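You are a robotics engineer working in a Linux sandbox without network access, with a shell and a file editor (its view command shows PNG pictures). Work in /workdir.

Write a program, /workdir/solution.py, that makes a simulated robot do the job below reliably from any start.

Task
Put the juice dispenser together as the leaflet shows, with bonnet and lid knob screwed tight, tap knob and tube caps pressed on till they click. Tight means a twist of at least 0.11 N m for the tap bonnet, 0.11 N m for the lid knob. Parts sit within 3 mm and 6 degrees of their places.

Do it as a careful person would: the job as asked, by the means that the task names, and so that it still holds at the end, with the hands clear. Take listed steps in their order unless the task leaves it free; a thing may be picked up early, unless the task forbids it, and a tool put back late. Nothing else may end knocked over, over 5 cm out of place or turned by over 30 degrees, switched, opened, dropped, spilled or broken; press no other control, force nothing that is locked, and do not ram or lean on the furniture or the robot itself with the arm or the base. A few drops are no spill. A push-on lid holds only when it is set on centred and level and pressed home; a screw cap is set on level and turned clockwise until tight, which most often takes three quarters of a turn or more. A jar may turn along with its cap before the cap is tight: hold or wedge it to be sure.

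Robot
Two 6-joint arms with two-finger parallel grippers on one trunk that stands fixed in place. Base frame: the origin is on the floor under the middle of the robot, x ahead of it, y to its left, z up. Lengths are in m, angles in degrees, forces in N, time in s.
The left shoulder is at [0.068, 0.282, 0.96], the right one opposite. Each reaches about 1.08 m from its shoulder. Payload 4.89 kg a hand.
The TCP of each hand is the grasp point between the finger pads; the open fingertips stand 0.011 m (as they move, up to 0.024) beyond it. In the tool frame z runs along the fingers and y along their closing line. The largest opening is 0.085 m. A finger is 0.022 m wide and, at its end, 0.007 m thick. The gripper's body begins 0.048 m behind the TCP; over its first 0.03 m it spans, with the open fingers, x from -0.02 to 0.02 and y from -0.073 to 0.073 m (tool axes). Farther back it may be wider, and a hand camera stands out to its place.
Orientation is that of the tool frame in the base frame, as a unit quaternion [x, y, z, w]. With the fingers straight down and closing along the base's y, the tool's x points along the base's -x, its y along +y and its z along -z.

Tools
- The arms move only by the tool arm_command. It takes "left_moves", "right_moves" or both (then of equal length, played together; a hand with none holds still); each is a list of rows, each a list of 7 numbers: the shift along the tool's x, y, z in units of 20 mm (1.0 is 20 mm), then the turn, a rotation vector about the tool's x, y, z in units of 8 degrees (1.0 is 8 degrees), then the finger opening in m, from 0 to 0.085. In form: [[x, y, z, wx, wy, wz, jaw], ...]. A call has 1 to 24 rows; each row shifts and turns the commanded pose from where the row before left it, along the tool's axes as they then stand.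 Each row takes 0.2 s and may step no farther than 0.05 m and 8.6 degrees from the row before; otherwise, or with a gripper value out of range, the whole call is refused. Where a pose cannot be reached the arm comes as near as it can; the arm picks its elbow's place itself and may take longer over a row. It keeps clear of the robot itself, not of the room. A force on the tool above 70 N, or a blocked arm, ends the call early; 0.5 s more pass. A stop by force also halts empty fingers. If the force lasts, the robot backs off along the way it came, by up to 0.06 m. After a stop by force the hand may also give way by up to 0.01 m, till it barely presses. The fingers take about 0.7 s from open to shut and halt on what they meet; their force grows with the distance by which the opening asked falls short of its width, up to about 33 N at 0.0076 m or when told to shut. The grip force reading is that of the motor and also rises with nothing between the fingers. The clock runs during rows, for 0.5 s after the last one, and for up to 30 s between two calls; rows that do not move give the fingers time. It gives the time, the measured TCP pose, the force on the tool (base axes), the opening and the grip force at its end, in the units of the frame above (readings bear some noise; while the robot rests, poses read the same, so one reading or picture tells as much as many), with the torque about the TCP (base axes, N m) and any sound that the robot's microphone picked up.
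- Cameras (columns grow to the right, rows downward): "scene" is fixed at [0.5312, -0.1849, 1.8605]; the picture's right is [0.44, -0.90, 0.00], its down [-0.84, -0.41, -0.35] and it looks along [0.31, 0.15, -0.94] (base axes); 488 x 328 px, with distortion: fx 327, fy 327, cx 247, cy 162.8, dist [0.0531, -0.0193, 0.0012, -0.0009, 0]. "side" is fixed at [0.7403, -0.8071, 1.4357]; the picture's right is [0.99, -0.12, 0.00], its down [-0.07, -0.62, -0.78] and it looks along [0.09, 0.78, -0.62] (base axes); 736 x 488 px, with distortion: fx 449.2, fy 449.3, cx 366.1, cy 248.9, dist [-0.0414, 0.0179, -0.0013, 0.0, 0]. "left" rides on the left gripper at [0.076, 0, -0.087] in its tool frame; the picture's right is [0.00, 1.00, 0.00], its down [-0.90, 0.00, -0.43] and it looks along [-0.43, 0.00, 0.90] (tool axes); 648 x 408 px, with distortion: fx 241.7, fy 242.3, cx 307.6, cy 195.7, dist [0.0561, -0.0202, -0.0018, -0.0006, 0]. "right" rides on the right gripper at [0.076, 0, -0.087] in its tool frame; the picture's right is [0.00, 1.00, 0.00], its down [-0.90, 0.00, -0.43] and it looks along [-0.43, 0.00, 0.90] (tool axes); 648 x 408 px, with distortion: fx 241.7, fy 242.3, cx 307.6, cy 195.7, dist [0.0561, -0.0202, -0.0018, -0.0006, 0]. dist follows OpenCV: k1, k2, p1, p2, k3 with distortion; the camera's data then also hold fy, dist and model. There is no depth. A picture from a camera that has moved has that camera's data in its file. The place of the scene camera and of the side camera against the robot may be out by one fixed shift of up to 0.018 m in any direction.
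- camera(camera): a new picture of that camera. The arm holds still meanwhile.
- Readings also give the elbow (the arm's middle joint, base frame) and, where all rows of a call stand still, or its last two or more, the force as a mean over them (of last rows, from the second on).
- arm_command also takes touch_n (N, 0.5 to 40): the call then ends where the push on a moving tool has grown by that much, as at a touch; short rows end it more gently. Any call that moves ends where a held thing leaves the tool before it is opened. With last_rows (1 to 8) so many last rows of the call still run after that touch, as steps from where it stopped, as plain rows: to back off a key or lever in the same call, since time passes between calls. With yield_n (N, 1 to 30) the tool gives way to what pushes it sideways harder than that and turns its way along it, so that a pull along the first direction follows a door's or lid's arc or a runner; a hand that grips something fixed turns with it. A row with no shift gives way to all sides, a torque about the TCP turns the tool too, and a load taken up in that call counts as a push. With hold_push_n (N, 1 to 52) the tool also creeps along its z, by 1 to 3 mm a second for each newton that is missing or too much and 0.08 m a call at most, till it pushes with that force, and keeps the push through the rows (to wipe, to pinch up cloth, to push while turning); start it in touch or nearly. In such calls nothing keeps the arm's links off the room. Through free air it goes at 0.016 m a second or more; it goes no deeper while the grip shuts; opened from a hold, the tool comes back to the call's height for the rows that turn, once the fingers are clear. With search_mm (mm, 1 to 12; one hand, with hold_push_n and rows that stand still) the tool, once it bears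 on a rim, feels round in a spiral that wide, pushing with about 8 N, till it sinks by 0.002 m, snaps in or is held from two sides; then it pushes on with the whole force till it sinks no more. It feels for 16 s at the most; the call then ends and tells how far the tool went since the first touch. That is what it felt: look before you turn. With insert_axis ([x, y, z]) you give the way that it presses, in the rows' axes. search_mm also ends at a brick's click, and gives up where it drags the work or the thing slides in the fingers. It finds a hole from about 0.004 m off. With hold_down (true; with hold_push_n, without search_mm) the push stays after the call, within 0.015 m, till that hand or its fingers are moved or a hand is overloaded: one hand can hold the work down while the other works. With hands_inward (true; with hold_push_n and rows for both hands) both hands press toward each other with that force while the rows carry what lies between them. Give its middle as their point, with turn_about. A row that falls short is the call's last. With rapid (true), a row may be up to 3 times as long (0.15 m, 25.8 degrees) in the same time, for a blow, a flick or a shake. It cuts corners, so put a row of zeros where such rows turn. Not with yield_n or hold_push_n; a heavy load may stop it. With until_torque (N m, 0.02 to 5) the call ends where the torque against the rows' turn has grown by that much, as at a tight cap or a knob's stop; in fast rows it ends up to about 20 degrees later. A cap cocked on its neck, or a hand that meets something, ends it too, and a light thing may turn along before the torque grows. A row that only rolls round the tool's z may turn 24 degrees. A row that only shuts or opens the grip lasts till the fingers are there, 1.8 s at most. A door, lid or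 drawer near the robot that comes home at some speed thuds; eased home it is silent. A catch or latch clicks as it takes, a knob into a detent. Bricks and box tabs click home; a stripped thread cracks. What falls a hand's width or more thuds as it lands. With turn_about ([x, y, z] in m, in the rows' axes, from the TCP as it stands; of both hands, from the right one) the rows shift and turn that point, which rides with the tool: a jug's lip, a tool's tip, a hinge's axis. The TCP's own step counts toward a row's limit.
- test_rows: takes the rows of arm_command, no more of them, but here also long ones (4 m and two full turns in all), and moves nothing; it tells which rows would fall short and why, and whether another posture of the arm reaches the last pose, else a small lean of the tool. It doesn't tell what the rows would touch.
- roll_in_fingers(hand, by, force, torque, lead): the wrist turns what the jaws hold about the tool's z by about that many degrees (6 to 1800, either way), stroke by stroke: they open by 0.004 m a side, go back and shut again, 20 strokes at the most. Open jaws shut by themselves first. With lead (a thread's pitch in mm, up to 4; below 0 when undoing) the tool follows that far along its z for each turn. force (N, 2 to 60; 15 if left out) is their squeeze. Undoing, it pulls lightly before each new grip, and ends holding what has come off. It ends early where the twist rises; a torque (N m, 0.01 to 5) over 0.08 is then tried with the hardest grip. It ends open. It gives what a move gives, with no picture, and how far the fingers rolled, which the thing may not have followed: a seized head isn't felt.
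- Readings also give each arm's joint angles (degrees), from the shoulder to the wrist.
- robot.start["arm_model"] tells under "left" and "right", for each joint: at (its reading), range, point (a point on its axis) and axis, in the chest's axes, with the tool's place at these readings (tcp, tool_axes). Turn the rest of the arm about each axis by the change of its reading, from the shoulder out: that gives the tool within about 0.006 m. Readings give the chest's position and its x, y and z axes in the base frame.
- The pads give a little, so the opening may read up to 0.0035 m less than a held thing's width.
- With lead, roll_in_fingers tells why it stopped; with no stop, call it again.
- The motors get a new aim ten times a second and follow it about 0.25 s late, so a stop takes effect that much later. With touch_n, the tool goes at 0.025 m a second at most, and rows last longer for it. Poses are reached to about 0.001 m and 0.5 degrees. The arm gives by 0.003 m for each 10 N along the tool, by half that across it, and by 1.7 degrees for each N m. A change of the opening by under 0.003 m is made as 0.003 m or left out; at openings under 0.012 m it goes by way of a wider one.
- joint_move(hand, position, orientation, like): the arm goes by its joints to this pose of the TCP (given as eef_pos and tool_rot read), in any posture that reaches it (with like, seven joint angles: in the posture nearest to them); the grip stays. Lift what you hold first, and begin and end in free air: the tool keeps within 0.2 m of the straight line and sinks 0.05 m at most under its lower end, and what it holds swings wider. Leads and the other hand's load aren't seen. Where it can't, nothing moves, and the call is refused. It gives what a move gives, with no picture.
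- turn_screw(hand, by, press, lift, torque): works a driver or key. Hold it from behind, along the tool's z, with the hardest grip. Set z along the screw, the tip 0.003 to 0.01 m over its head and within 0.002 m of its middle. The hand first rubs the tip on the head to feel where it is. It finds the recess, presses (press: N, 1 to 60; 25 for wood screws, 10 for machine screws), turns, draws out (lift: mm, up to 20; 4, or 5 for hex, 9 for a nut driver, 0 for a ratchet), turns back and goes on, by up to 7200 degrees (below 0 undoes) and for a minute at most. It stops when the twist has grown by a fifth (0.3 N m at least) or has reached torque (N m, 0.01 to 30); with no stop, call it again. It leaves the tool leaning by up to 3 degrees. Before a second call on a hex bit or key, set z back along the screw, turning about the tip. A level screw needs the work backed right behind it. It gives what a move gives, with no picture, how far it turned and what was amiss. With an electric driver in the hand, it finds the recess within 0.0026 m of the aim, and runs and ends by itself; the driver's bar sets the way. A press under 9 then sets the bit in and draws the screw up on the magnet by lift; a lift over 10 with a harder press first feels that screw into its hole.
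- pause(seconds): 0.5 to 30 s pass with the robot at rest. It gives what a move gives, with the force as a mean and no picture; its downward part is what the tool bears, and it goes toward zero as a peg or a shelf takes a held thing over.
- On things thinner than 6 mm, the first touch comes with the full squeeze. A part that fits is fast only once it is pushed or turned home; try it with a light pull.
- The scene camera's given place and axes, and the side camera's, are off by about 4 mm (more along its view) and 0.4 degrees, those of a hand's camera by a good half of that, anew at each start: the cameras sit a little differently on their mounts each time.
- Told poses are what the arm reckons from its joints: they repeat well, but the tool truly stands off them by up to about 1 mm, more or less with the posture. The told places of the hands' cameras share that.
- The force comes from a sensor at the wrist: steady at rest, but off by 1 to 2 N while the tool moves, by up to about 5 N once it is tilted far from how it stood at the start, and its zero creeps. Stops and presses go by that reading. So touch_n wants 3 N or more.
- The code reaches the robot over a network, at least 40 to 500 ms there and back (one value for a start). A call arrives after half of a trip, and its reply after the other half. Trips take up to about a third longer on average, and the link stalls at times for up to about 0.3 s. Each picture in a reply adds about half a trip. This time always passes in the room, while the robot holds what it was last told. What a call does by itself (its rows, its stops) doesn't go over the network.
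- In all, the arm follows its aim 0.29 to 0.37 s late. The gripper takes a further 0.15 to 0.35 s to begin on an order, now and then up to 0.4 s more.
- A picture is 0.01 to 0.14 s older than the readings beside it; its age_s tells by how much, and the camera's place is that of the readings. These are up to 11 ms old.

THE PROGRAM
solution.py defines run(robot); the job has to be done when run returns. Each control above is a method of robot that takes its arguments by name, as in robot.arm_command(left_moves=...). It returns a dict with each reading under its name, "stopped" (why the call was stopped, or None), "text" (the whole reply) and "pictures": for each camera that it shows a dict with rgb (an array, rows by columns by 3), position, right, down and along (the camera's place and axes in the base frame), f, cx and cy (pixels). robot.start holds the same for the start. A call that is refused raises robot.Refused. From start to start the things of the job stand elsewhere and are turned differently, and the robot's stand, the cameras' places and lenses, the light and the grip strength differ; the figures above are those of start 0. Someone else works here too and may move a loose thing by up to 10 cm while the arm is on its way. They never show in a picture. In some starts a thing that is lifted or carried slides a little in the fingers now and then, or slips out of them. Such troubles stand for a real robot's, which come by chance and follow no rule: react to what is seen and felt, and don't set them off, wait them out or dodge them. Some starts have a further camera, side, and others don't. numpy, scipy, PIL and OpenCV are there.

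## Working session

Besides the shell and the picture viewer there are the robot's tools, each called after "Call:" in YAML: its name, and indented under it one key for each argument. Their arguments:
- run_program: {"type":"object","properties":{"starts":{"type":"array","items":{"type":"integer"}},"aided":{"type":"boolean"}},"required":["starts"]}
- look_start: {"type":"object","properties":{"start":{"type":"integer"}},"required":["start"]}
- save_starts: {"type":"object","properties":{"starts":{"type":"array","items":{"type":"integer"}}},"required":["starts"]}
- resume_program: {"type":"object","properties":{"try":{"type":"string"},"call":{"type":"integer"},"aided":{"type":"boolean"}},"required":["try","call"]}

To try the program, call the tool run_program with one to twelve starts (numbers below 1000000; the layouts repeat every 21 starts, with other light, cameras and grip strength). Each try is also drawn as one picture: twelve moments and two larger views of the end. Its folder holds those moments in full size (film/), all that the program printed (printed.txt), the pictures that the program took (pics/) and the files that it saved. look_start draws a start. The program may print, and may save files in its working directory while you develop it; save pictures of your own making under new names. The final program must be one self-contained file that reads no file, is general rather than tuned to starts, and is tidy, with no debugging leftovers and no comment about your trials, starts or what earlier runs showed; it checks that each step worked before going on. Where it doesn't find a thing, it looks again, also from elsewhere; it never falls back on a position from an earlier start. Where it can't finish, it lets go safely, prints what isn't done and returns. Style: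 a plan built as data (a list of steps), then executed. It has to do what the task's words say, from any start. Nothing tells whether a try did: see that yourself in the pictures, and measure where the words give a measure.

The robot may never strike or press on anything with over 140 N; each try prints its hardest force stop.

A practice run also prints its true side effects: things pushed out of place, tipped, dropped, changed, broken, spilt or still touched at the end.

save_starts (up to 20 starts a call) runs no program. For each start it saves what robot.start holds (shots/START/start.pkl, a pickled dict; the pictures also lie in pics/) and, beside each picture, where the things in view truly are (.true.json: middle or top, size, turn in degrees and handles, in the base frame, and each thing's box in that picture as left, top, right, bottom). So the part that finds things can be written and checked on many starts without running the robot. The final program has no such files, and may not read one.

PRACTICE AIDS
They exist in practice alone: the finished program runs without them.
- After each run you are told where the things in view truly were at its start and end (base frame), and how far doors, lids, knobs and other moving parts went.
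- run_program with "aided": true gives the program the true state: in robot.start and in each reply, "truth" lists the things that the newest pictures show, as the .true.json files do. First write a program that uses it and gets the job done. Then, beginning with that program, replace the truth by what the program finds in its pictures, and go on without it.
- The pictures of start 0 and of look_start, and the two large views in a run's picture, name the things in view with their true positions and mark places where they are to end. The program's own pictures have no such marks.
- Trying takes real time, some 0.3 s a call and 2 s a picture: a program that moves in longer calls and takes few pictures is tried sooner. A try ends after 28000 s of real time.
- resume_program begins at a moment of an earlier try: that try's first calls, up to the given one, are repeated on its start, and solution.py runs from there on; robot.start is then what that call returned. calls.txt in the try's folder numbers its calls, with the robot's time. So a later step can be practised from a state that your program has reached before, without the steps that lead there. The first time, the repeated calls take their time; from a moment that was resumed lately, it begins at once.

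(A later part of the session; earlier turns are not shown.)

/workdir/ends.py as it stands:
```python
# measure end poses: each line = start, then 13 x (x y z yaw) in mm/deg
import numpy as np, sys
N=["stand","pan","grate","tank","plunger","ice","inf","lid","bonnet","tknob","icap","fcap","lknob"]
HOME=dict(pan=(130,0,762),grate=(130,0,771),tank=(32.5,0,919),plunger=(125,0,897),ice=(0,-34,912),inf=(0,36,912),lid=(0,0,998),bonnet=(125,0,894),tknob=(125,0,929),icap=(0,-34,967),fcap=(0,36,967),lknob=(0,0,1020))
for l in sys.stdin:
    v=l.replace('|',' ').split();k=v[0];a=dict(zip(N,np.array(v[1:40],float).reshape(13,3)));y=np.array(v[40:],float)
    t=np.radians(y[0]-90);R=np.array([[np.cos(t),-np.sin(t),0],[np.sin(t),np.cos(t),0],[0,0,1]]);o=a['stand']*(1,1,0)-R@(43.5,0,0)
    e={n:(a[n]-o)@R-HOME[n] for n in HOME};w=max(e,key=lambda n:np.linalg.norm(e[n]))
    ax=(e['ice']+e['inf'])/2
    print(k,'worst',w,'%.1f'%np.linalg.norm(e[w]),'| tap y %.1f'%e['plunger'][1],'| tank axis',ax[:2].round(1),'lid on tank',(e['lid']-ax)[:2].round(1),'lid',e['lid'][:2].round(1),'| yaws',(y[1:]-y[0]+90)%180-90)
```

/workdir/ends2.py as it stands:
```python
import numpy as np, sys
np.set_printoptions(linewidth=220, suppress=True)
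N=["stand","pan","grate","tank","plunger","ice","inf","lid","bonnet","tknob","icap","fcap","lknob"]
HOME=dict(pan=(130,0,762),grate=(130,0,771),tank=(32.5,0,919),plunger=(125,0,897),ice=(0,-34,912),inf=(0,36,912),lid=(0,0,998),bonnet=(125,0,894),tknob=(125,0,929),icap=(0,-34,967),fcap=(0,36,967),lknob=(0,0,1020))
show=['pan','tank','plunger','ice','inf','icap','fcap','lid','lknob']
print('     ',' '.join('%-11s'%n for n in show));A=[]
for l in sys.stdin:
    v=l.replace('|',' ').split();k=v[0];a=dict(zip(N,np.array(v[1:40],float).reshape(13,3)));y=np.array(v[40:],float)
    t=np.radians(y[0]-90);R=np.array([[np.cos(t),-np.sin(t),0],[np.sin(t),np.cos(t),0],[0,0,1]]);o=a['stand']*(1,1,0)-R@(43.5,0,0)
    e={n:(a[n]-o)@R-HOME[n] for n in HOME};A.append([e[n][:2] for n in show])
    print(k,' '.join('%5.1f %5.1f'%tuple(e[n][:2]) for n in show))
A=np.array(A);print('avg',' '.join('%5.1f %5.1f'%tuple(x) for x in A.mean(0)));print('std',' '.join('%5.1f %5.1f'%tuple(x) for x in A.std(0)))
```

Call:
run_program:
  starts: [197,198,199,200,201,202,203,204,205,206,207,209]

```text
start 197: the program ran to its end; ended at 1307 s after 623 calls; force stops 0; side effects: none; picture: runs/045_start197/film.png
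truly, at the start (base frame, m): juice dispenser stand middle [0.814, 0.257, 0.803], turned -79.0 degrees; drip pan middle [0.71, 0.029, 0.75], turned 46.0 degrees; drip grate middle [0.756, -0.13, 0.756], turned 23.0 degrees; juice tank middle [0.853, 0.481, 0.807], turned 97.0 degrees; tap plunger middle [0.638, 0.285, 0.769], turned -36.0 degrees; ice tube middle [0.571, 0.526, 0.796], turned -37.0 degrees; fruit infuser middle [0.635, 0.47, 0.796], turned -93.0 degrees; tank lid middle [0.934, 0.037, 0.759], turned -64.0 degrees; tap bonnet middle [0.532, 0.677, 0.748], turned -79.0 degrees; tap knob middle [0.591, 0.666, 0.753], turned -54.0 degrees; ice tube cap middle [0.888, 0.702, 0.747], turned -22.0 degrees; fruit infuser cap middle [0.76, 0.629, 0.747], turned -138.0 degrees; lid knob middle [0.948, -0.177, 0.754], turned 159.0 degrees
truly, at the end (base frame, m): juice dispenser stand middle [0.744, 0.154, 0.803], turned -76.0 degrees; drip pan middle [0.659, 0.132, 0.762], turned 105.0 degrees; drip grate middle [0.659, 0.132, 0.771], turned 105.0 degrees; juice tank middle [0.755, 0.156, 0.919], turned -76.0 degrees; tap plunger middle [0.665, 0.133, 0.897], turned -46.0 degrees; ice tube middle [0.778, 0.196, 0.912], turned -142.0 degrees; fruit infuser middle [0.795, 0.128, 0.912], turned -171.0 degrees; tank lid middle [0.786, 0.163, 0.998], turned -48.0 degrees; tap bonnet middle [0.665, 0.133, 0.894], turned -141.0 degrees; tap knob middle [0.665, 0.133, 0.929], turned -114.0 degrees; ice tube cap middle [0.778, 0.196, 0.967], turned -127.0 degrees; fruit infuser cap middle [0.795, 0.128, 0.967], turned 112.0 degrees; lid knob middle [0.786, 0.163, 1.02], turned -169.0 degrees
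The dispenser is put together.

start 198: the program ran to its end; ended at 1333 s after 694 calls; force stops 0; side effects: none; picture: runs/045_start198/film.png
truly, at the start (base frame, m): juice dispenser stand middle [0.83, -0.052, 0.803], turned -107.0 degrees; drip pan middle [0.646, -0.216, 0.75], turned 112.0 degrees; drip grate middle [0.751, -0.244, 0.756], turned -102.0 degrees; juice tank middle [0.904, 0.167, 0.807], turned -110.0 degrees; tap plunger middle [0.753, 0.214, 0.769], turned -178.0 degrees; ice tube middle [1.027, 0.281, 0.796], turned 69.0 degrees; fruit infuser middle [0.787, 0.394, 0.796], turned -93.0 degrees; tank lid middle [0.884, -0.281, 0.759], turned -1.0 degrees; tap bonnet middle [0.847, 0.323, 0.748], turned 12.0 degrees; tap knob middle [1.071, 0.213, 0.753], turned 155.0 degrees; ice tube cap middle [0.859, 0.456, 0.747], turned 106.0 degrees; fruit infuser cap middle [0.923, 0.376, 0.747], turned 169.0 degrees; lid knob middle [0.758, -0.44, 0.754], turned 14.0 degrees
truly, at the end (base frame, m): juice dispenser stand middle [0.758, -0.103, 0.803], turned -103.0 degrees; drip pan middle [0.673, -0.083, 0.762], turned 77.0 degrees; drip grate middle [0.673, -0.083, 0.771], turned -103.0 degrees; juice tank middle [0.768, -0.107, 0.919], turned -104.0 degrees; tap plunger middle [0.679, -0.084, 0.897], turned 177.0 degrees; ice tube middle [0.808, -0.081, 0.912], turned 112.0 degrees; fruit infuser middle [0.792, -0.15, 0.912], turned -64.0 degrees; tank lid middle [0.8, -0.115, 0.998], turned 15.0 degrees; tap bonnet middle [0.679, -0.084, 0.894], turned -36.0 degrees; tap knob middle [0.679, -0.084, 0.929], turned 105.0 degrees; ice tube cap middle [0.808, -0.081, 0.967], turned 151.0 degrees; fruit infuser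 cap middle [0.792, -0.15, 0.967], turned -151.0 degrees; lid knob middle [0.8, -0.115, 1.02], turned 45.0 degrees
The dispenser is put together.

start 199: the program ran to its end; ended at 1426 s after 696 calls; force stops 0; side effects: none; picture: runs/045_start199/film.png
truly, at the start (base frame, m): juice dispenser stand middle [0.837, -0.068, 0.803], turned -92.0 degrees; drip pan middle [0.719, -0.24, 0.75], turned 9.0 degrees; drip grate middle [0.821, -0.497, 0.756], turned -92.0 degrees; juice tank middle [0.833, 0.124, 0.807], turned -99.0 degrees; tap plunger middle [0.803, 0.378, 0.769], turned -11.0 degrees; ice tube middle [0.842, 0.284, 0.796], turned 165.0 degrees; fruit infuser middle [0.972, 0.067, 0.796], turned -6.0 degrees; tank lid middle [0.858, -0.331, 0.759], turned 84.0 degrees; tap bonnet middle [0.935, 0.302, 0.748], turned 32.0 degrees; tap knob middle [0.754, 0.288, 0.753], turned -113.0 degrees; ice tube cap middle [0.652, 0.057, 0.747], turned -155.0 degrees; fruit infuser cap middle [0.655, 0.177, 0.747], turned -100.0 degrees; lid knob middle [0.673, -0.355, 0.754], turned 63.0 degrees
truly, at the end (base frame, m): juice dispenser stand middle [0.758, -0.11, 0.803], turned -90.0 degrees; drip pan middle [0.671, -0.109, 0.762], turned 90.0 degrees; drip grate middle [0.671, -0.109, 0.771], turned -90.0 degrees; juice tank middle [0.77, -0.11, 0.919], turned -91.0 degrees; tap plunger middle [0.677, -0.108, 0.897], turned -52.0 degrees; ice tube middle [0.804, -0.077, 0.912], turned -145.0 degrees; fruit infuser middle [0.801, -0.147, 0.912], turned 59.0 degrees; tank lid middle [0.803, -0.112, 0.998], turned 101.0 degrees; tap bonnet middle [0.677, -0.108, 0.894], turned 39.0 degrees; tap knob middle [0.677, -0.108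, 0.929], turned -137.0 degrees; ice tube cap middle [0.804, -0.077, 0.967], turned -86.0 degrees; fruit infuser cap middle [0.801, -0.147, 0.967], turned -50.0 degrees; lid knob middle [0.803, -0.112, 1.02], turned 96.0 degrees
Trying to place the lid: the lid slipped out of the fingers
The dispenser is put together.

start 200: the program ran to its end; ended at 1477 s after 689 calls; force stops 0; side effects: none; picture: runs/045_start200/film.png
truly, at the start (base frame, m): juice dispenser stand middle [0.78, 0.061, 0.803], turned -88.0 degrees; drip pan middle [0.719, -0.374, 0.75], turned -47.0 degrees; drip grate middle [0.72, -0.139, 0.756], turned -149.0 degrees; juice tank middle [0.863, 0.286, 0.807], turned -108.0 degrees; tap plunger middle [0.994, 0.079, 0.769], turned 100.0 degrees; ice tube middle [0.985, 0.519, 0.796], turned 140.0 degrees; fruit infuser middle [0.705, 0.438, 0.796], turned 91.0 degrees; tank lid middle [0.885, -0.167, 0.759], turned -78.0 degrees; tap bonnet middle [0.893, 0.454, 0.748], turned 123.0 degrees; tap knob middle [0.687, 0.185, 0.753], turned 153.0 degrees; ice tube cap middle [0.624, 0.537, 0.747], turned 167.0 degrees; fruit infuser cap middle [0.647, 0.266, 0.747], turned -67.0 degrees; lid knob middle [0.907, -0.314, 0.754], turned 57.0 degrees
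truly, at the end (base frame, m): juice dispenser stand middle [0.698, 0.011, 0.803], turned -90.0 degrees; drip pan middle [0.611, 0.01, 0.762], turned -90.0 degrees; drip grate middle [0.611, 0.01, 0.771], turned -89.0 degrees; juice tank middle [0.71, 0.01, 0.919], turned -91.0 degrees; tap plunger middle [0.618, 0.011, 0.897], turned 98.0 degrees; ice tube middle [0.742, 0.043, 0.912], turned -148.0 degrees; fruit infuser middle [0.741, -0.027, 0.912], turned -16.0 degrees; tank lid middle [0.743, 0.009, 0.998], turned -49.0 degrees; tap bonnet middle [0.617, 0.011, 0.894], turned 83.0 degrees; tap knob middle [0.618, 0.011, 0.929], turned 144.0 degrees; ice tube cap middle [0.742, 0.043, 0.967], turned 56.0 degrees; fruit infuser cap middle [0.741, -0.027, 0.967], turned -148.0 degrees; lid knob middle [0.743, 0.009, 1.02], turned 85.0 degrees
Trying to position the stand: the stand is not where it was
Trying to place the bonnet: the bonnet slipped out of the fingers
The dispenser is put together.

start 201: the program ran to its end; ended at 1116 s after 581 calls; force stops 0; side effects: none; picture: runs/045_start201/film.png
truly, at the start (base frame, m): juice dispenser stand middle [0.86, 0.119, 0.803], turned -77.0 degrees; drip pan middle [0.883, -0.337, 0.75], turned -81.0 degrees; drip grate middle [0.743, -0.29, 0.756], turned 7.0 degrees; juice tank middle [0.862, 0.322, 0.807], turned -79.0 degrees; tap plunger middle [0.663, 0.335, 0.769], turned 179.0 degrees; ice tube middle [0.993, 0.435, 0.796], turned -12.0 degrees; fruit infuser middle [0.882, 0.464, 0.796], turned -3.0 degrees; tank lid middle [0.75, -0.115, 0.759], turned 101.0 degrees; tap bonnet middle [0.723, 0.5, 0.748], turned -108.0 degrees; tap knob middle [0.586, 0.389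, 0.753], turned 71.0 degrees; ice tube cap middle [0.658, 0.147, 0.747], turned -50.0 degrees; fruit infuser cap middle [0.623, 0.482, 0.747], turned -152.0 degrees; lid knob middle [1.011, -0.255, 0.754], turned -97.0 degrees
truly, at the end (base frame, m): juice dispenser stand middle [0.761, 0.114, 0.803], turned -79.0 degrees; drip pan middle [0.677, 0.097, 0.762], turned -79.0 degrees; drip grate middle [0.677, 0.097, 0.771], turned 101.0 degrees; juice tank middle [0.773, 0.115, 0.919], turned -80.0 degrees; tap plunger middle [0.682, 0.099, 0.897], turned 143.0 degrees; ice tube middle [0.799, 0.154, 0.912], turned 76.0 degrees; fruit infuser middle [0.811, 0.085, 0.912], turned -84.0 degrees; tank lid middle [0.805, 0.12, 0.998], turned 55.0 degrees; tap bonnet middle [0.682, 0.098, 0.894], turned -137.0 degrees; tap knob middle [0.682, 0.099, 0.929], turned 39.0 degrees; ice tube cap middle [0.799, 0.154, 0.967], turned -111.0 degrees; fruit infuser cap middle [0.811, 0.085, 0.967], turned 110.0 degrees; lid knob middle [0.805, 0.12, 1.02], turned -68.0 degrees
The dispenser is put together.

start 202: the program ran to its end; ended at 2109 s after 1026 calls; force stops 0; side effects: none; picture: runs/045_start202/film.png
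truly, at the start (base frame, m): juice dispenser stand middle [0.833, 0.023, 0.803], turned 91.0 degrees; drip pan middle [0.707, -0.161, 0.75], turned -7.0 degrees; drip grate middle [0.706, -0.296, 0.756], turned 16.0 degrees; juice tank middle [0.973, 0.342, 0.807], turned -167.0 degrees; tap plunger middle [0.8, -0.127, 0.769], turned 56.0 degrees; ice tube middle [0.786, 0.318, 0.796], turned 13.0 degrees; fruit infuser middle [0.698, 0.171, 0.796], turned -172.0 degrees; tank lid middle [0.904, -0.251, 0.759], turned -55.0 degrees; tap bonnet middle [0.695, 0.374, 0.748], turned -6.0 degrees; tap knob middle [0.651, 0.044, 0.753], turned 72.0 degrees; ice tube cap middle [0.688, 0.549, 0.747], turned -157.0 degrees; fruit infuser cap middle [0.694, 0.284, 0.747], turned 41.0 degrees; lid knob middle [0.787, -0.412, 0.754], turned 153.0 degrees
truly, at the end (base frame, m): juice dispenser stand middle [0.774, 0.13, 0.803], turned 100.0 degrees; drip pan middle [0.86, 0.146, 0.762], turned -79.0 degrees; drip grate middle [0.86, 0.147, 0.771], turned 101.0 degrees; juice tank middle [0.764, 0.129, 0.919], turned 101.0 degrees; tap plunger middle [0.855, 0.147, 0.897], turned 93.0 degrees; ice tube middle [0.738, 0.09, 0.912], turned -73.0 degrees; fruit infuser middle [0.725, 0.158, 0.912], turned 129.0 degrees; tank lid middle [0.732, 0.124, 0.998], turned -33.0 degrees; tap bonnet middle [0.855, 0.147, 0.894], turned -153.0 degrees; tap knob middle [0.855, 0.147, 0.929], turned 117.0 degrees; ice tube cap middle [0.738, 0.09, 0.967], turned 103.0 degrees; fruit infuser cap middle [0.725, 0.158, 0.967], turned -46.0 degrees; lid knob middle [0.732, 0.124, 1.02], turned 127.0 degrees
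Trying to place the pan: the pan is not where it was
Trying to place the grate: the grate slipped out of the fingers
Trying to place the grate: the grate slipped out of the fingers
Trying to place the grate: the left arm met something on its way
Trying to place the tap knob: the tap knob does not sit right in the fingers
Trying to place the lid knob: the lid knob slipped out of the fingers
The dispenser is put together.

start 203: the program ran to its end; ended at 1382 s after 747 calls; force stops 0; side effects: none; picture: runs/045_start203/film.png
truly, at the start (base frame, m): juice dispenser stand middle [0.836, 0.025, 0.803], turned 86.0 degrees; drip pan middle [0.715, -0.18, 0.75], turned 130.0 degrees; drip grate middle [0.787, -0.314, 0.756], turned -179.0 degrees; juice tank middle [0.837, 0.276, 0.807], turned -82.0 degrees; tap plunger middle [0.668, -0.08, 0.769], turned 37.0 degrees; ice tube middle [1.007, 0.469, 0.796], turned 18.0 degrees; fruit infuser middle [0.669, 0.406, 0.796], turned 132.0 degrees; tank lid middle [0.976, -0.232, 0.759], turned 124.0 degrees; tap bonnet middle [0.639, 0.04, 0.748], turned 93.0 degrees; tap knob middle [0.653, 0.184, 0.753], turned -140.0 degrees; ice tube cap middle [0.611, 0.33, 0.747], turned 32.0 degrees; fruit infuser cap middle [0.675, 0.507, 0.747], turned 111.0 degrees; lid knob middle [0.809, -0.196, 0.754], turned 140.0 degrees
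truly, at the end (base frame, m): juice dispenser stand middle [0.773, 0.139, 0.803], turned 93.0 degrees; drip pan middle [0.86, 0.143, 0.762], turned -87.0 degrees; drip grate middle [0.86, 0.143, 0.771], turned 92.0 degrees; juice tank middle [0.763, 0.139, 0.919], turned 92.0 degrees; tap plunger middle [0.856, 0.143, 0.897], turned 48.0 degrees; ice tube middle [0.731, 0.103, 0.912], turned -75.0 degrees; fruit infuser middle [0.729, 0.173, 0.912], turned 38.0 degrees; tank lid middle [0.73, 0.138, 0.998], turned 152.0 degrees; tap bonnet middle [0.855, 0.143, 0.894], turned -7.0 degrees; tap knob middle [0.856, 0.143, 0.929], turned -130.0 degrees; ice tube cap middle [0.731, 0.103, 0.967], turned -62.0 degrees; fruit infuser cap middle [0.729, 0.173, 0.967], turned 2.0 degrees; lid knob middle [0.73, 0.138, 1.02], turned 168.0 degrees
Trying to place the pan: the pan is not where it was
The dispenser is put together.

start 204: the program ran to its end; ended at 1423 s after 649 calls; force stops 0; side effects: none; picture: runs/045_start204/film.png
truly, at the start (base frame, m): juice dispenser stand middle [0.8, 0.017, 0.803], turned -98.0 degrees; drip pan middle [0.7, -0.184, 0.75], turned 104.0 degrees; drip grate middle [0.785, -0.448, 0.756], turned -40.0 degrees; juice tank middle [1.003, 0.252, 0.807], turned -87.0 degrees; tap plunger middle [0.873, -0.156, 0.769], turned -63.0 degrees; ice tube middle [1.124, 0.389, 0.796], turned 155.0 degrees; fruit infuser middle [0.658, 0.279, 0.796], turned -89.0 degrees; tank lid middle [0.87, -0.278, 0.759], turned -98.0 degrees; tap bonnet middle [0.781, 0.366, 0.748], turned 87.0 degrees; tap knob middle [0.625, 0.327, 0.753], turned 100.0 degrees; ice tube cap middle [0.747, 0.276, 0.747], turned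 -104.0 degrees; fruit infuser cap middle [0.731, 0.174, 0.747], turned 26.0 degrees; lid knob middle [0.875, -0.434, 0.754], turned 154.0 degrees
truly, at the end (base frame, m): juice dispenser stand middle [0.759, 0.137, 0.803], turned -102.0 degrees; drip pan middle [0.674, 0.154, 0.762], turned 78.0 degrees; drip grate middle [0.675, 0.154, 0.771], turned -101.0 degrees; juice tank middle [0.77, 0.134, 0.919], turned -103.0 degrees; tap plunger middle [0.68, 0.154, 0.897], turned -57.0 degrees; ice tube middle [0.81, 0.16, 0.912], turned -131.0 degrees; fruit infuser middle [0.794, 0.091, 0.912], turned 165.0 degrees; tank lid middle [0.802, 0.127, 0.998], turned -99.0 degrees; tap bonnet middle [0.68, 0.154, 0.894], turned 99.0 degrees; tap knob middle [0.68, 0.154, 0.929], turned 99.0 degrees; ice tube cap middle [0.81, 0.16, 0.967], turned 18.0 degrees; fruit infuser cap middle [0.794, 0.091, 0.967], turned 69.0 degrees; lid knob middle [0.802, 0.127, 1.02], turned -150.0 degrees
The dispenser is put together.

start 205: the program ran to its end; ended at 1159 s after 643 calls; force stops 0; side effects: none; picture: runs/045_start205/film.png
truly, at the start (base frame, m): juice dispenser stand middle [0.858, -0.177, 0.803], turned -100.0 degrees; drip pan middle [0.659, -0.342, 0.75], turned 157.0 degrees; drip grate middle [0.697, -0.654, 0.756], turned 145.0 degrees; juice tank middle [1.022, 0.03, 0.807], turned 86.0 degrees; tap plunger middle [0.876, -0.344, 0.769], turned 56.0 degrees; ice tube middle [0.896, 0.257, 0.796], turned -138.0 degrees; fruit infuser middle [0.707, 0.206, 0.796], turned 29.0 degrees; tank lid middle [0.815, -0.474, 0.759], turned -106.0 degrees; tap bonnet middle [0.802, 0.002, 0.748], turned 66.0 degrees; tap knob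 middle [0.642, -0.249, 0.753], turned -108.0 degrees; ice tube cap middle [0.728, 0.015, 0.747], turned -76.0 degrees; fruit infuser cap middle [0.808, 0.159, 0.747], turned -168.0 degrees; lid knob middle [0.639, -0.518, 0.754], turned 37.0 degrees
truly, at the end (base frame, m): juice dispenser stand middle [0.77, -0.135, 0.803], turned -103.0 degrees; drip pan middle [0.685, -0.116, 0.762], turned 77.0 degrees; drip grate middle [0.685, -0.116, 0.771], turned 77.0 degrees; juice tank middle [0.781, -0.138, 0.919], turned -104.0 degrees; tap plunger middle [0.692, -0.116, 0.897], turned 79.0 degrees; ice tube middle [0.82, -0.112, 0.912], turned -99.0 degrees; fruit infuser middle [0.805, -0.181, 0.912], turned -112.0 degrees; tank lid middle [0.813, -0.145, 0.998], turned -68.0 degrees; tap bonnet middle [0.691, -0.116, 0.894], turned 66.0 degrees; tap knob middle [0.692, -0.116, 0.929], turned -87.0 degrees; ice tube cap middle [0.82, -0.112, 0.967], turned -23.0 degrees; fruit infuser cap middle [0.805, -0.181, 0.967], turned 96.0 degrees; lid knob middle [0.813, -0.145, 1.02], turned 76.0 degrees
The dispenser is put together.

start 206: the program ran to its end; ended at 1440 s after 674 calls; force stops 0; side effects: none; picture: runs/045_start206/film.png
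truly, at the start (base frame, m): juice dispenser stand middle [0.752, -0.158, 0.803], turned -97.0 degrees; drip pan middle [0.682, -0.329, 0.75], turned 180.0 degrees; drip grate middle [0.673, -0.467, 0.756], turned -107.0 degrees; juice tank middle [0.844, 0.074, 0.807], turned -51.0 degrees; tap plunger middle [0.938, -0.103, 0.769], turned 15.0 degrees; ice tube middle [0.673, 0.163, 0.796], turned 75.0 degrees; fruit infuser middle [0.99, 0.257, 0.796], turned 11.0 degrees; tank lid middle [0.863, -0.38, 0.759], turned -103.0 degrees; tap bonnet middle [0.953, 0.334, 0.748], turned 103.0 degrees; tap knob middle [0.661, 0.073, 0.753], turned -106.0 degrees; ice tube cap middle [0.851, 0.314, 0.747], turned -103.0 degrees; fruit infuser cap middle [0.713, 0.293, 0.747], turned 20.0 degrees; lid knob middle [0.912, -0.251, 0.754], turned 153.0 degrees
truly, at the end (base frame, m): juice dispenser stand middle [0.752, -0.158, 0.803], turned -97.0 degrees; drip pan middle [0.666, -0.147, 0.762], turned -97.0 degrees; drip grate middle [0.666, -0.147, 0.771], turned -98.0 degrees; juice tank middle [0.764, -0.159, 0.919], turned -98.0 degrees; tap plunger middle [0.673, -0.147, 0.897], turned 43.0 degrees; ice tube middle [0.801, -0.13, 0.912], turned 120.0 degrees; fruit infuser middle [0.791, -0.199, 0.912], turned 56.0 degrees; tank lid middle [0.796, -0.164, 0.998], turned -86.0 degrees; tap bonnet middle [0.672, -0.147, 0.894], turned 67.0 degrees; tap knob middle [0.673, -0.147, 0.929], turned -137.0 degrees; ice tube cap middle [0.801, -0.13, 0.967], turned -62.0 degrees; fruit infuser cap middle [0.791, -0.199, 0.967], turned 64.0 degrees; lid knob middle [0.796, -0.164, 1.02], turned 50.0 degrees
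Trying to place the bonnet: the bonnet is not where it was
The dispenser is put together.

start 207: the program ran to its end; ended at 1549 s after 768 calls; force stops 0; side effects: none; picture: runs/045_start207/film.png
truly, at the start (base frame, m): juice dispenser stand middle [0.803, -0.042, 0.803], turned -88.0 degrees; drip pan middle [0.641, -0.193, 0.75], turned -179.0 degrees; drip grate middle [0.78, -0.45, 0.756], turned -9.0 degrees; juice tank middle [0.89, 0.181, 0.807], turned -89.0 degrees; tap plunger middle [0.735, 0.204, 0.769], turned 126.0 degrees; ice tube middle [1.019, 0.013, 0.796], turned -74.0 degrees; fruit infuser middle [0.954, 0.382, 0.796], turned 102.0 degrees; tank lid middle [0.827, -0.271, 0.759], turned 144.0 degrees; tap bonnet middle [0.66, 0.301, 0.748], turned -26.0 degrees; tap knob middle [0.966, 0.324, 0.753], turned -87.0 degrees; ice tube cap middle [0.802, 0.334, 0.747], turned 113.0 degrees; fruit infuser cap middle [0.726, 0.42, 0.747], turned -11.0 degrees; lid knob middle [0.633, -0.317, 0.754], turned 72.0 degrees
truly, at the end (base frame, m): juice dispenser stand middle [0.744, -0.083, 0.803], turned -86.0 degrees; drip pan middle [0.657, -0.09, 0.762], turned 94.0 degrees; drip grate middle [0.657, -0.09, 0.771], turned 94.0 degrees; juice tank middle [0.755, -0.083, 0.919], turned -87.0 degrees; tap plunger middle [0.663, -0.089, 0.897], turned 104.0 degrees; ice tube middle [0.786, -0.047, 0.912], turned -7.0 degrees; fruit infuser middle [0.789, -0.117, 0.912], turned 150.0 degrees; tank lid middle [0.787, -0.082, 0.998], turned 167.0 degrees; tap bonnet middle [0.663, -0.089, 0.894], turned -48.0 degrees; tap knob middle [0.663, -0.089, 0.929], turned 109.0 degrees; ice tube cap middle [0.786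, -0.047, 0.967], turned 29.0 degrees; fruit infuser cap middle [0.789, -0.117, 0.967], turned 8.0 degrees; lid knob middle [0.787, -0.082, 1.02], turned 95.0 degrees
Trying to place the tap knob: the tap knob slipped out of the fingers
The dispenser is put together.

start 209: the program ran to its end; ended at 1704 s after 842 calls; force stops 0; side effects: none; picture: runs/045_start209/film.png
truly, at the start (base frame, m): juice dispenser stand middle [0.85, -0.102, 0.803], turned -97.0 degrees; drip pan middle [0.674, -0.426, 0.75], turned -153.0 degrees; drip grate middle [0.658, -0.568, 0.756], turned -63.0 degrees; juice tank middle [0.96, 0.122, 0.807], turned 180.0 degrees; tap plunger middle [0.632, -0.121, 0.769], turned -65.0 degrees; ice tube middle [0.721, 0.337, 0.796], turned 164.0 degrees; fruit infuser middle [0.797, 0.303, 0.796], turned 138.0 degrees; tank lid middle [0.86, -0.355, 0.759], turned -92.0 degrees; tap bonnet middle [0.668, -0.022, 0.748], turned 171.0 degrees; tap knob middle [0.752, 0.146, 0.753], turned -94.0 degrees; ice tube cap middle [0.892, 0.309, 0.747], turned -3.0 degrees; fruit infuser cap middle [0.704, 0.089, 0.747], turned -56.0 degrees; lid knob middle [0.788, -0.476, 0.754], turned -111.0 degrees
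truly, at the end (base frame, m): juice dispenser stand middle [0.761, -0.118, 0.803], turned -95.0 degrees; drip pan middle [0.674, -0.11, 0.762], turned -95.0 degrees; drip grate middle [0.675, -0.11, 0.771], turned -96.0 degrees; juice tank middle [0.773, -0.12, 0.919], turned -96.0 degrees; tap plunger middle [0.681, -0.11, 0.897], turned -64.0 degrees; ice tube middle [0.809, -0.089, 0.912], turned -156.0 degrees; fruit infuser middle [0.802, -0.159, 0.912], turned 168.0 degrees; tank lid middle [0.806, -0.124, 0.998], turned -83.0 degrees; tap bonnet middle [0.681, -0.11, 0.894], turned 163.0 degrees; tap knob middle [0.681, -0.11, 0.929], turned -103.0 degrees; ice tube cap middle [0.809, -0.089, 0.967], turned 30.0 degrees; fruit infuser cap middle [0.802, -0.159, 0.967], turned -63.0 degrees; lid knob middle [0.806, -0.124, 1.02], turned -87.0 degrees
Trying to position the stand: the bonnet slipped out of the fingers
Trying to place the ice tube: the ice tube slid in the fingers
Trying to place the infuser: the infuser slipped out of the fingers
The dispenser is put together.
```

```bash
cd /workdir && md5sum solution.py && cat > v/ends_045.txt <<'E'
197 744 154 803|659 132 762|659 132 771|755 156 919|665 133 897|778 196 912|795 128 912|786 163 998|665 133 894|665 133 929|778 196 967|795 128 967|786 163 1020| -76 105 105 -76
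198 758 -103 803|673 -83 762|673 -83 771|768 -107 919|679 -84 897|808 -81 912|792 -150 912|800 -115 998|679 -84 894|679 -84 929|808 -81 967|792 -150 967|800 -115 1020| -103 77 -103 -104
199 758 -110 803|671 -109 762|671 -109 771|770 -110 919|677 -108 897|804 -77 912|801 -147 912|803 -112 998|677 -108 894|677 -108 929|804 -77 967|801 -147 967|803 -112 1020| -90 90 -90 -91
200 698 11 803|611 10 762|611 10 771|710 10 919|618 11 897|742 43 912|741 -27 912|743 9 998|617 11 894|618 11 929|742 43 967|741 -27 967|743 9 1020| -90 -90 -89 -91
201 761 114 803|677 97 762|677 97 771|773 115 919|682 99 897|799 154 912|811 85 912|805 120 998|682 98 894|682 99 929|799 154 967|811 85 967|805 120 1020| -79 -79 101 -80
202 774 130 803|860 146 762|860 147 771|764 129 919|855 147 897|738 90 912|725 158 912|732 124 998|855 147 894|855 147 929|738 90 967|725 158 967|732 124 1020| 100 -79 101 101
203 773 139 803|860 143 762|860 143 771|763 139 919|856 143 897|731 103 912|729 173 912|730 138 998|855 143 894|856 143 929|731 103 967|729 173 967|730 138 1020| 93 -87 92 92
204 759 137 803|674 154 762|675 154 771|770 134 919|680 154 897|810 160 912|794 91 912|802 127 998|680 154 894|680 154 929|810 160 967|794 91 967|802 127 1020| -102 78 -101 -103
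205 770 -135 803|685 -116 762|685 -116 771|781 -138 919|692 -116 897|820 -112 912|805 -181 912|813 -145 998|691 -116 894|692 -116 929|820 -112 967|805 -181 967|813 -145 1020| -103 77 77 -104
206 752 -158 803|666 -147 762|666 -147 771|764 -159 919|673 -147 897|801 -130 912|791 -199 912|796 -164 998|672 -147 894|673 -147 929|801 -130 967|791 -199 967|796 -164 1020| -97 -97 -98 -98
207 744 -83 803|657 -90 762|657 -90 771|755 -83 919|663 -89 897|786 -47 912|789 -117 912|787 -82 998|663 -89 894|663 -89 929|786 -47 967|789 -117 967|787 -82 1020| -86 94 94 -87
209 761 -118 803|674 -110 762|675 -110 771|773 -120 919|681 -110 897|809 -89 912|802 -159 912|806 -124 998|681 -110 894|681 -110 929|809 -89 967|802 -159 967|806 -124 1020| -95 -95 -96 -96
E
python3 ends.py < v/ends_045.txt; python3 ends2.py < v/ends_045.txt
```

```text
3e21477cdf43c82e930c5bf77f4d301f  solution.py
197 worst inf 1.6 | tap y 1.3 | tank axis [0.3 1.5] lid on tank [ 0.2 -0.1] lid [0.6 1.4] | yaws [1. 1. 0.]
198 worst lid 2.2 | tap y -0.7 | tank axis [-0.2  1.7] lid on tank [0.1 0.5] lid [-0.1  2.2] | yaws [ 0.  0. -1.]
199 worst ice 2.7 | tap y -2.0 | tank axis [-1.  1.] lid on tank [-0.5  1. ] lid [-1.5  2. ] | yaws [ 0.  0. -1.]
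200 worst lid 2.5 | tap y -0.0 | tank axis [0. 2.] lid on tank [-1.5 -0. ] lid [-1.5  2. ] | yaws [ 0.  1. -1.]
201 worst lid 2.6 | tap y -0.3 | tank axis [-0.7  2. ] lid on tank [-0.1  0.5] lid [-0.8  2.5] | yaws [ 0.  0. -1.]
202 worst plunger 2.9 | tap y 2.7 | tank axis [0.6 0.5] lid on tank [0.5 0.9] lid [1.1 1.4] | yaws [1. 1. 1.]
203 worst plunger 1.6 | tap y -0.3 | tank axis [0.5 0.3] lid on tank [0. 1.] lid [0.5 1.3] | yaws [ 0. -1. -1.]
204 worst ice 1.8 | tap y -0.2 | tank axis [-1.   1.3] lid on tank [ 0.3 -0.5] lid [-0.6  0.8] | yaws [ 0.  1. -1.]
205 worst plunger 1.6 | tap y -1.0 | tank axis [-0.5  0.6] lid on tank [-0.1 -0.6] lid [-0.6  0.1] | yaws [ 0.  0. -1.]
206 worst plunger 2.2 | tap y -1.3 | tank axis [-1.   0.1] lid on tank [0.1 0.5] lid [-0.9  0.6] | yaws [ 0. -1. -1.]
207 worst lid 2.1 | tap y 0.3 | tank axis [0. 1.] lid on tank [0.5 1. ] lid [0.5 2. ] | yaws [ 0.  0. -1.]
209 worst lid 2.8 | tap y -1.0 | tank axis [-1.4  1.1] lid on tank [-0.5  1. ] lid [-1.9  2.1] | yaws [ 0. -1. -1.]
      pan         tank        plunger     ice         inf         icap        fcap        lid         lknob      
197   1.3   0.8  -0.2   0.7   0.2   1.3   0.3   1.5   0.3   1.6   0.3   1.5   0.3   1.6   0.6   1.4   0.6   1.4
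198   0.8  -0.4   0.4   1.6  -0.3  -0.7  -0.3   1.3  -0.2   2.1  -0.3   1.3  -0.2   2.1  -0.1   2.2  -0.1   2.2
199   0.5  -1.0  -1.0  -0.0  -0.5  -2.0  -2.5   1.0   0.5   1.0  -2.5   1.0   0.5   1.0  -1.5   2.0  -1.5   2.0
200   0.5   1.0  -1.0   1.0  -1.5  -0.0  -0.5   2.0   0.5   2.0  -0.5   2.0   0.5   2.0  -1.5   2.0  -1.5   2.0
201  -0.8   0.7  -1.0   1.3  -1.1  -0.3  -1.4   2.0  -0.0   2.0  -1.4   2.0  -0.0   2.0  -0.8   2.5  -0.8   2.5
202   1.0   0.8   1.0   0.8   1.2   2.7   1.1   0.9   0.1   0.1   1.1   0.9   0.1   0.1   1.1   1.4   1.1   1.4
203   0.6  -0.6   1.0   0.5   1.6  -0.3  -0.3   0.2   1.3   0.3  -0.3   0.2   1.3   0.3   0.5   1.3   0.5   1.3
204   0.2   1.0  -0.4   0.6  -0.7  -0.2  -1.6   0.9  -0.3   1.7  -1.6   0.9  -0.3   1.7  -0.6   0.8  -0.6   0.8
205   0.6   0.6  -0.4   0.4  -1.2  -1.0  -0.0   0.3  -1.0   0.9  -0.0   0.3  -1.0   0.9  -0.6   0.1  -0.6   0.1
206   0.2  -0.4  -1.0  -0.5  -1.7  -1.3  -1.7   0.2  -0.2  -0.1  -1.7   0.2  -0.2  -0.1  -0.9   0.6  -0.9   0.6
207   0.8   0.9   0.0   0.8  -0.3   0.3  -0.9   1.0   1.0   1.1  -0.9   1.0   1.0   1.1   0.5   2.0   0.5   2.0
209   0.9  -0.4  -1.1   0.9  -1.1  -1.0  -1.8   0.9  -0.9   1.3  -1.8   0.9  -0.9   1.3  -1.9   2.1  -1.9   2.1
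avg   0.5   0.3  -0.3   0.7  -0.4  -0.2  -0.8   1.0   0.1   1.2  -0.8   1.0   0.1   1.2  -0.4   1.5  -0.4   1.5
std   0.5   0.7   0.7   0.5   1.0   1.2   1.0   0.6   0.7   0.7   1.0   0.6   0.7   0.7   0.9   0.7   0.9   0.7
```

View /workdir/runs/045_start202/film.png

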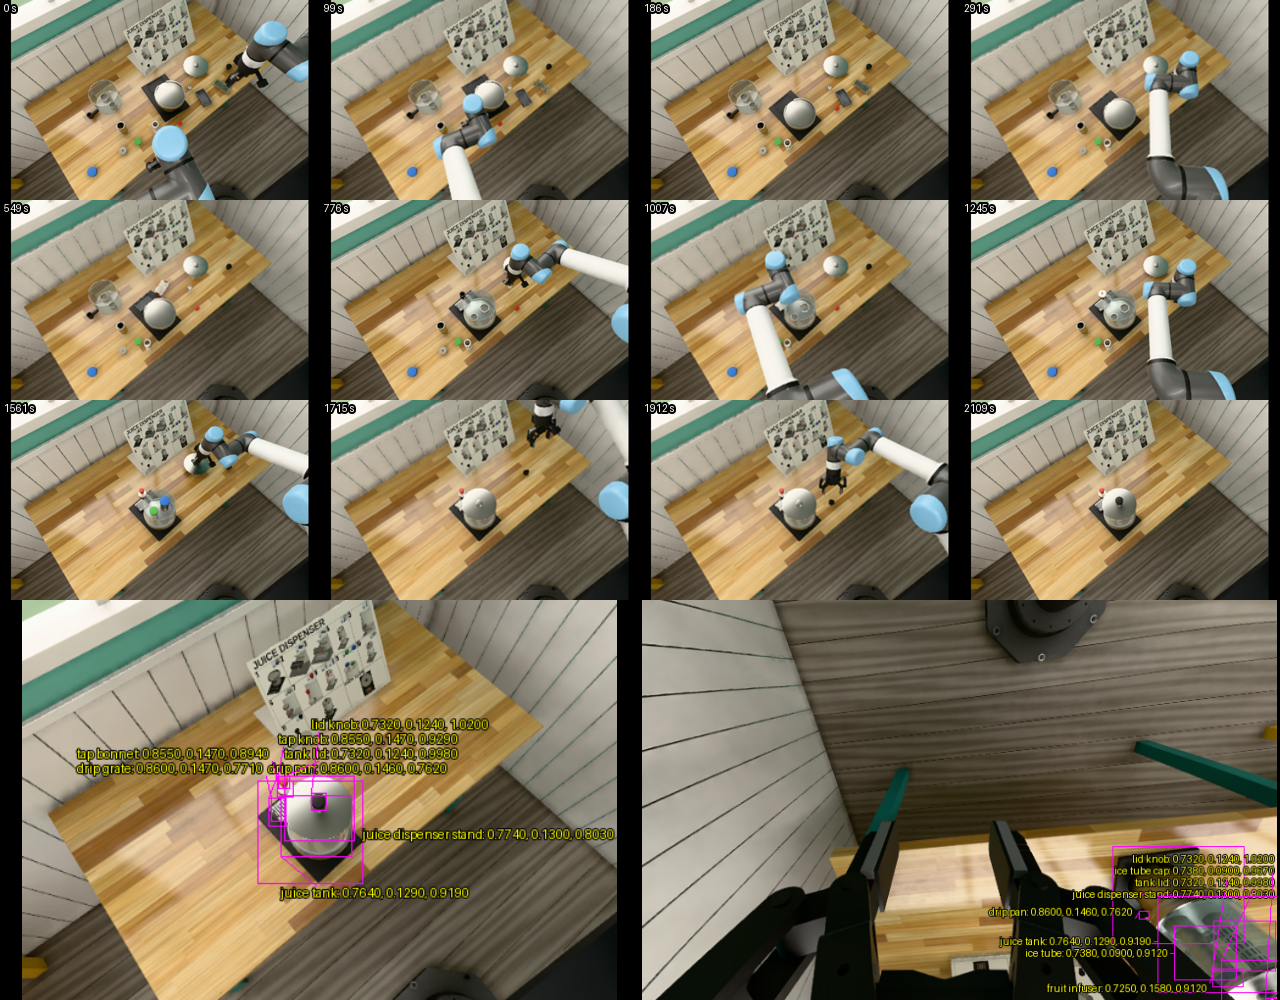

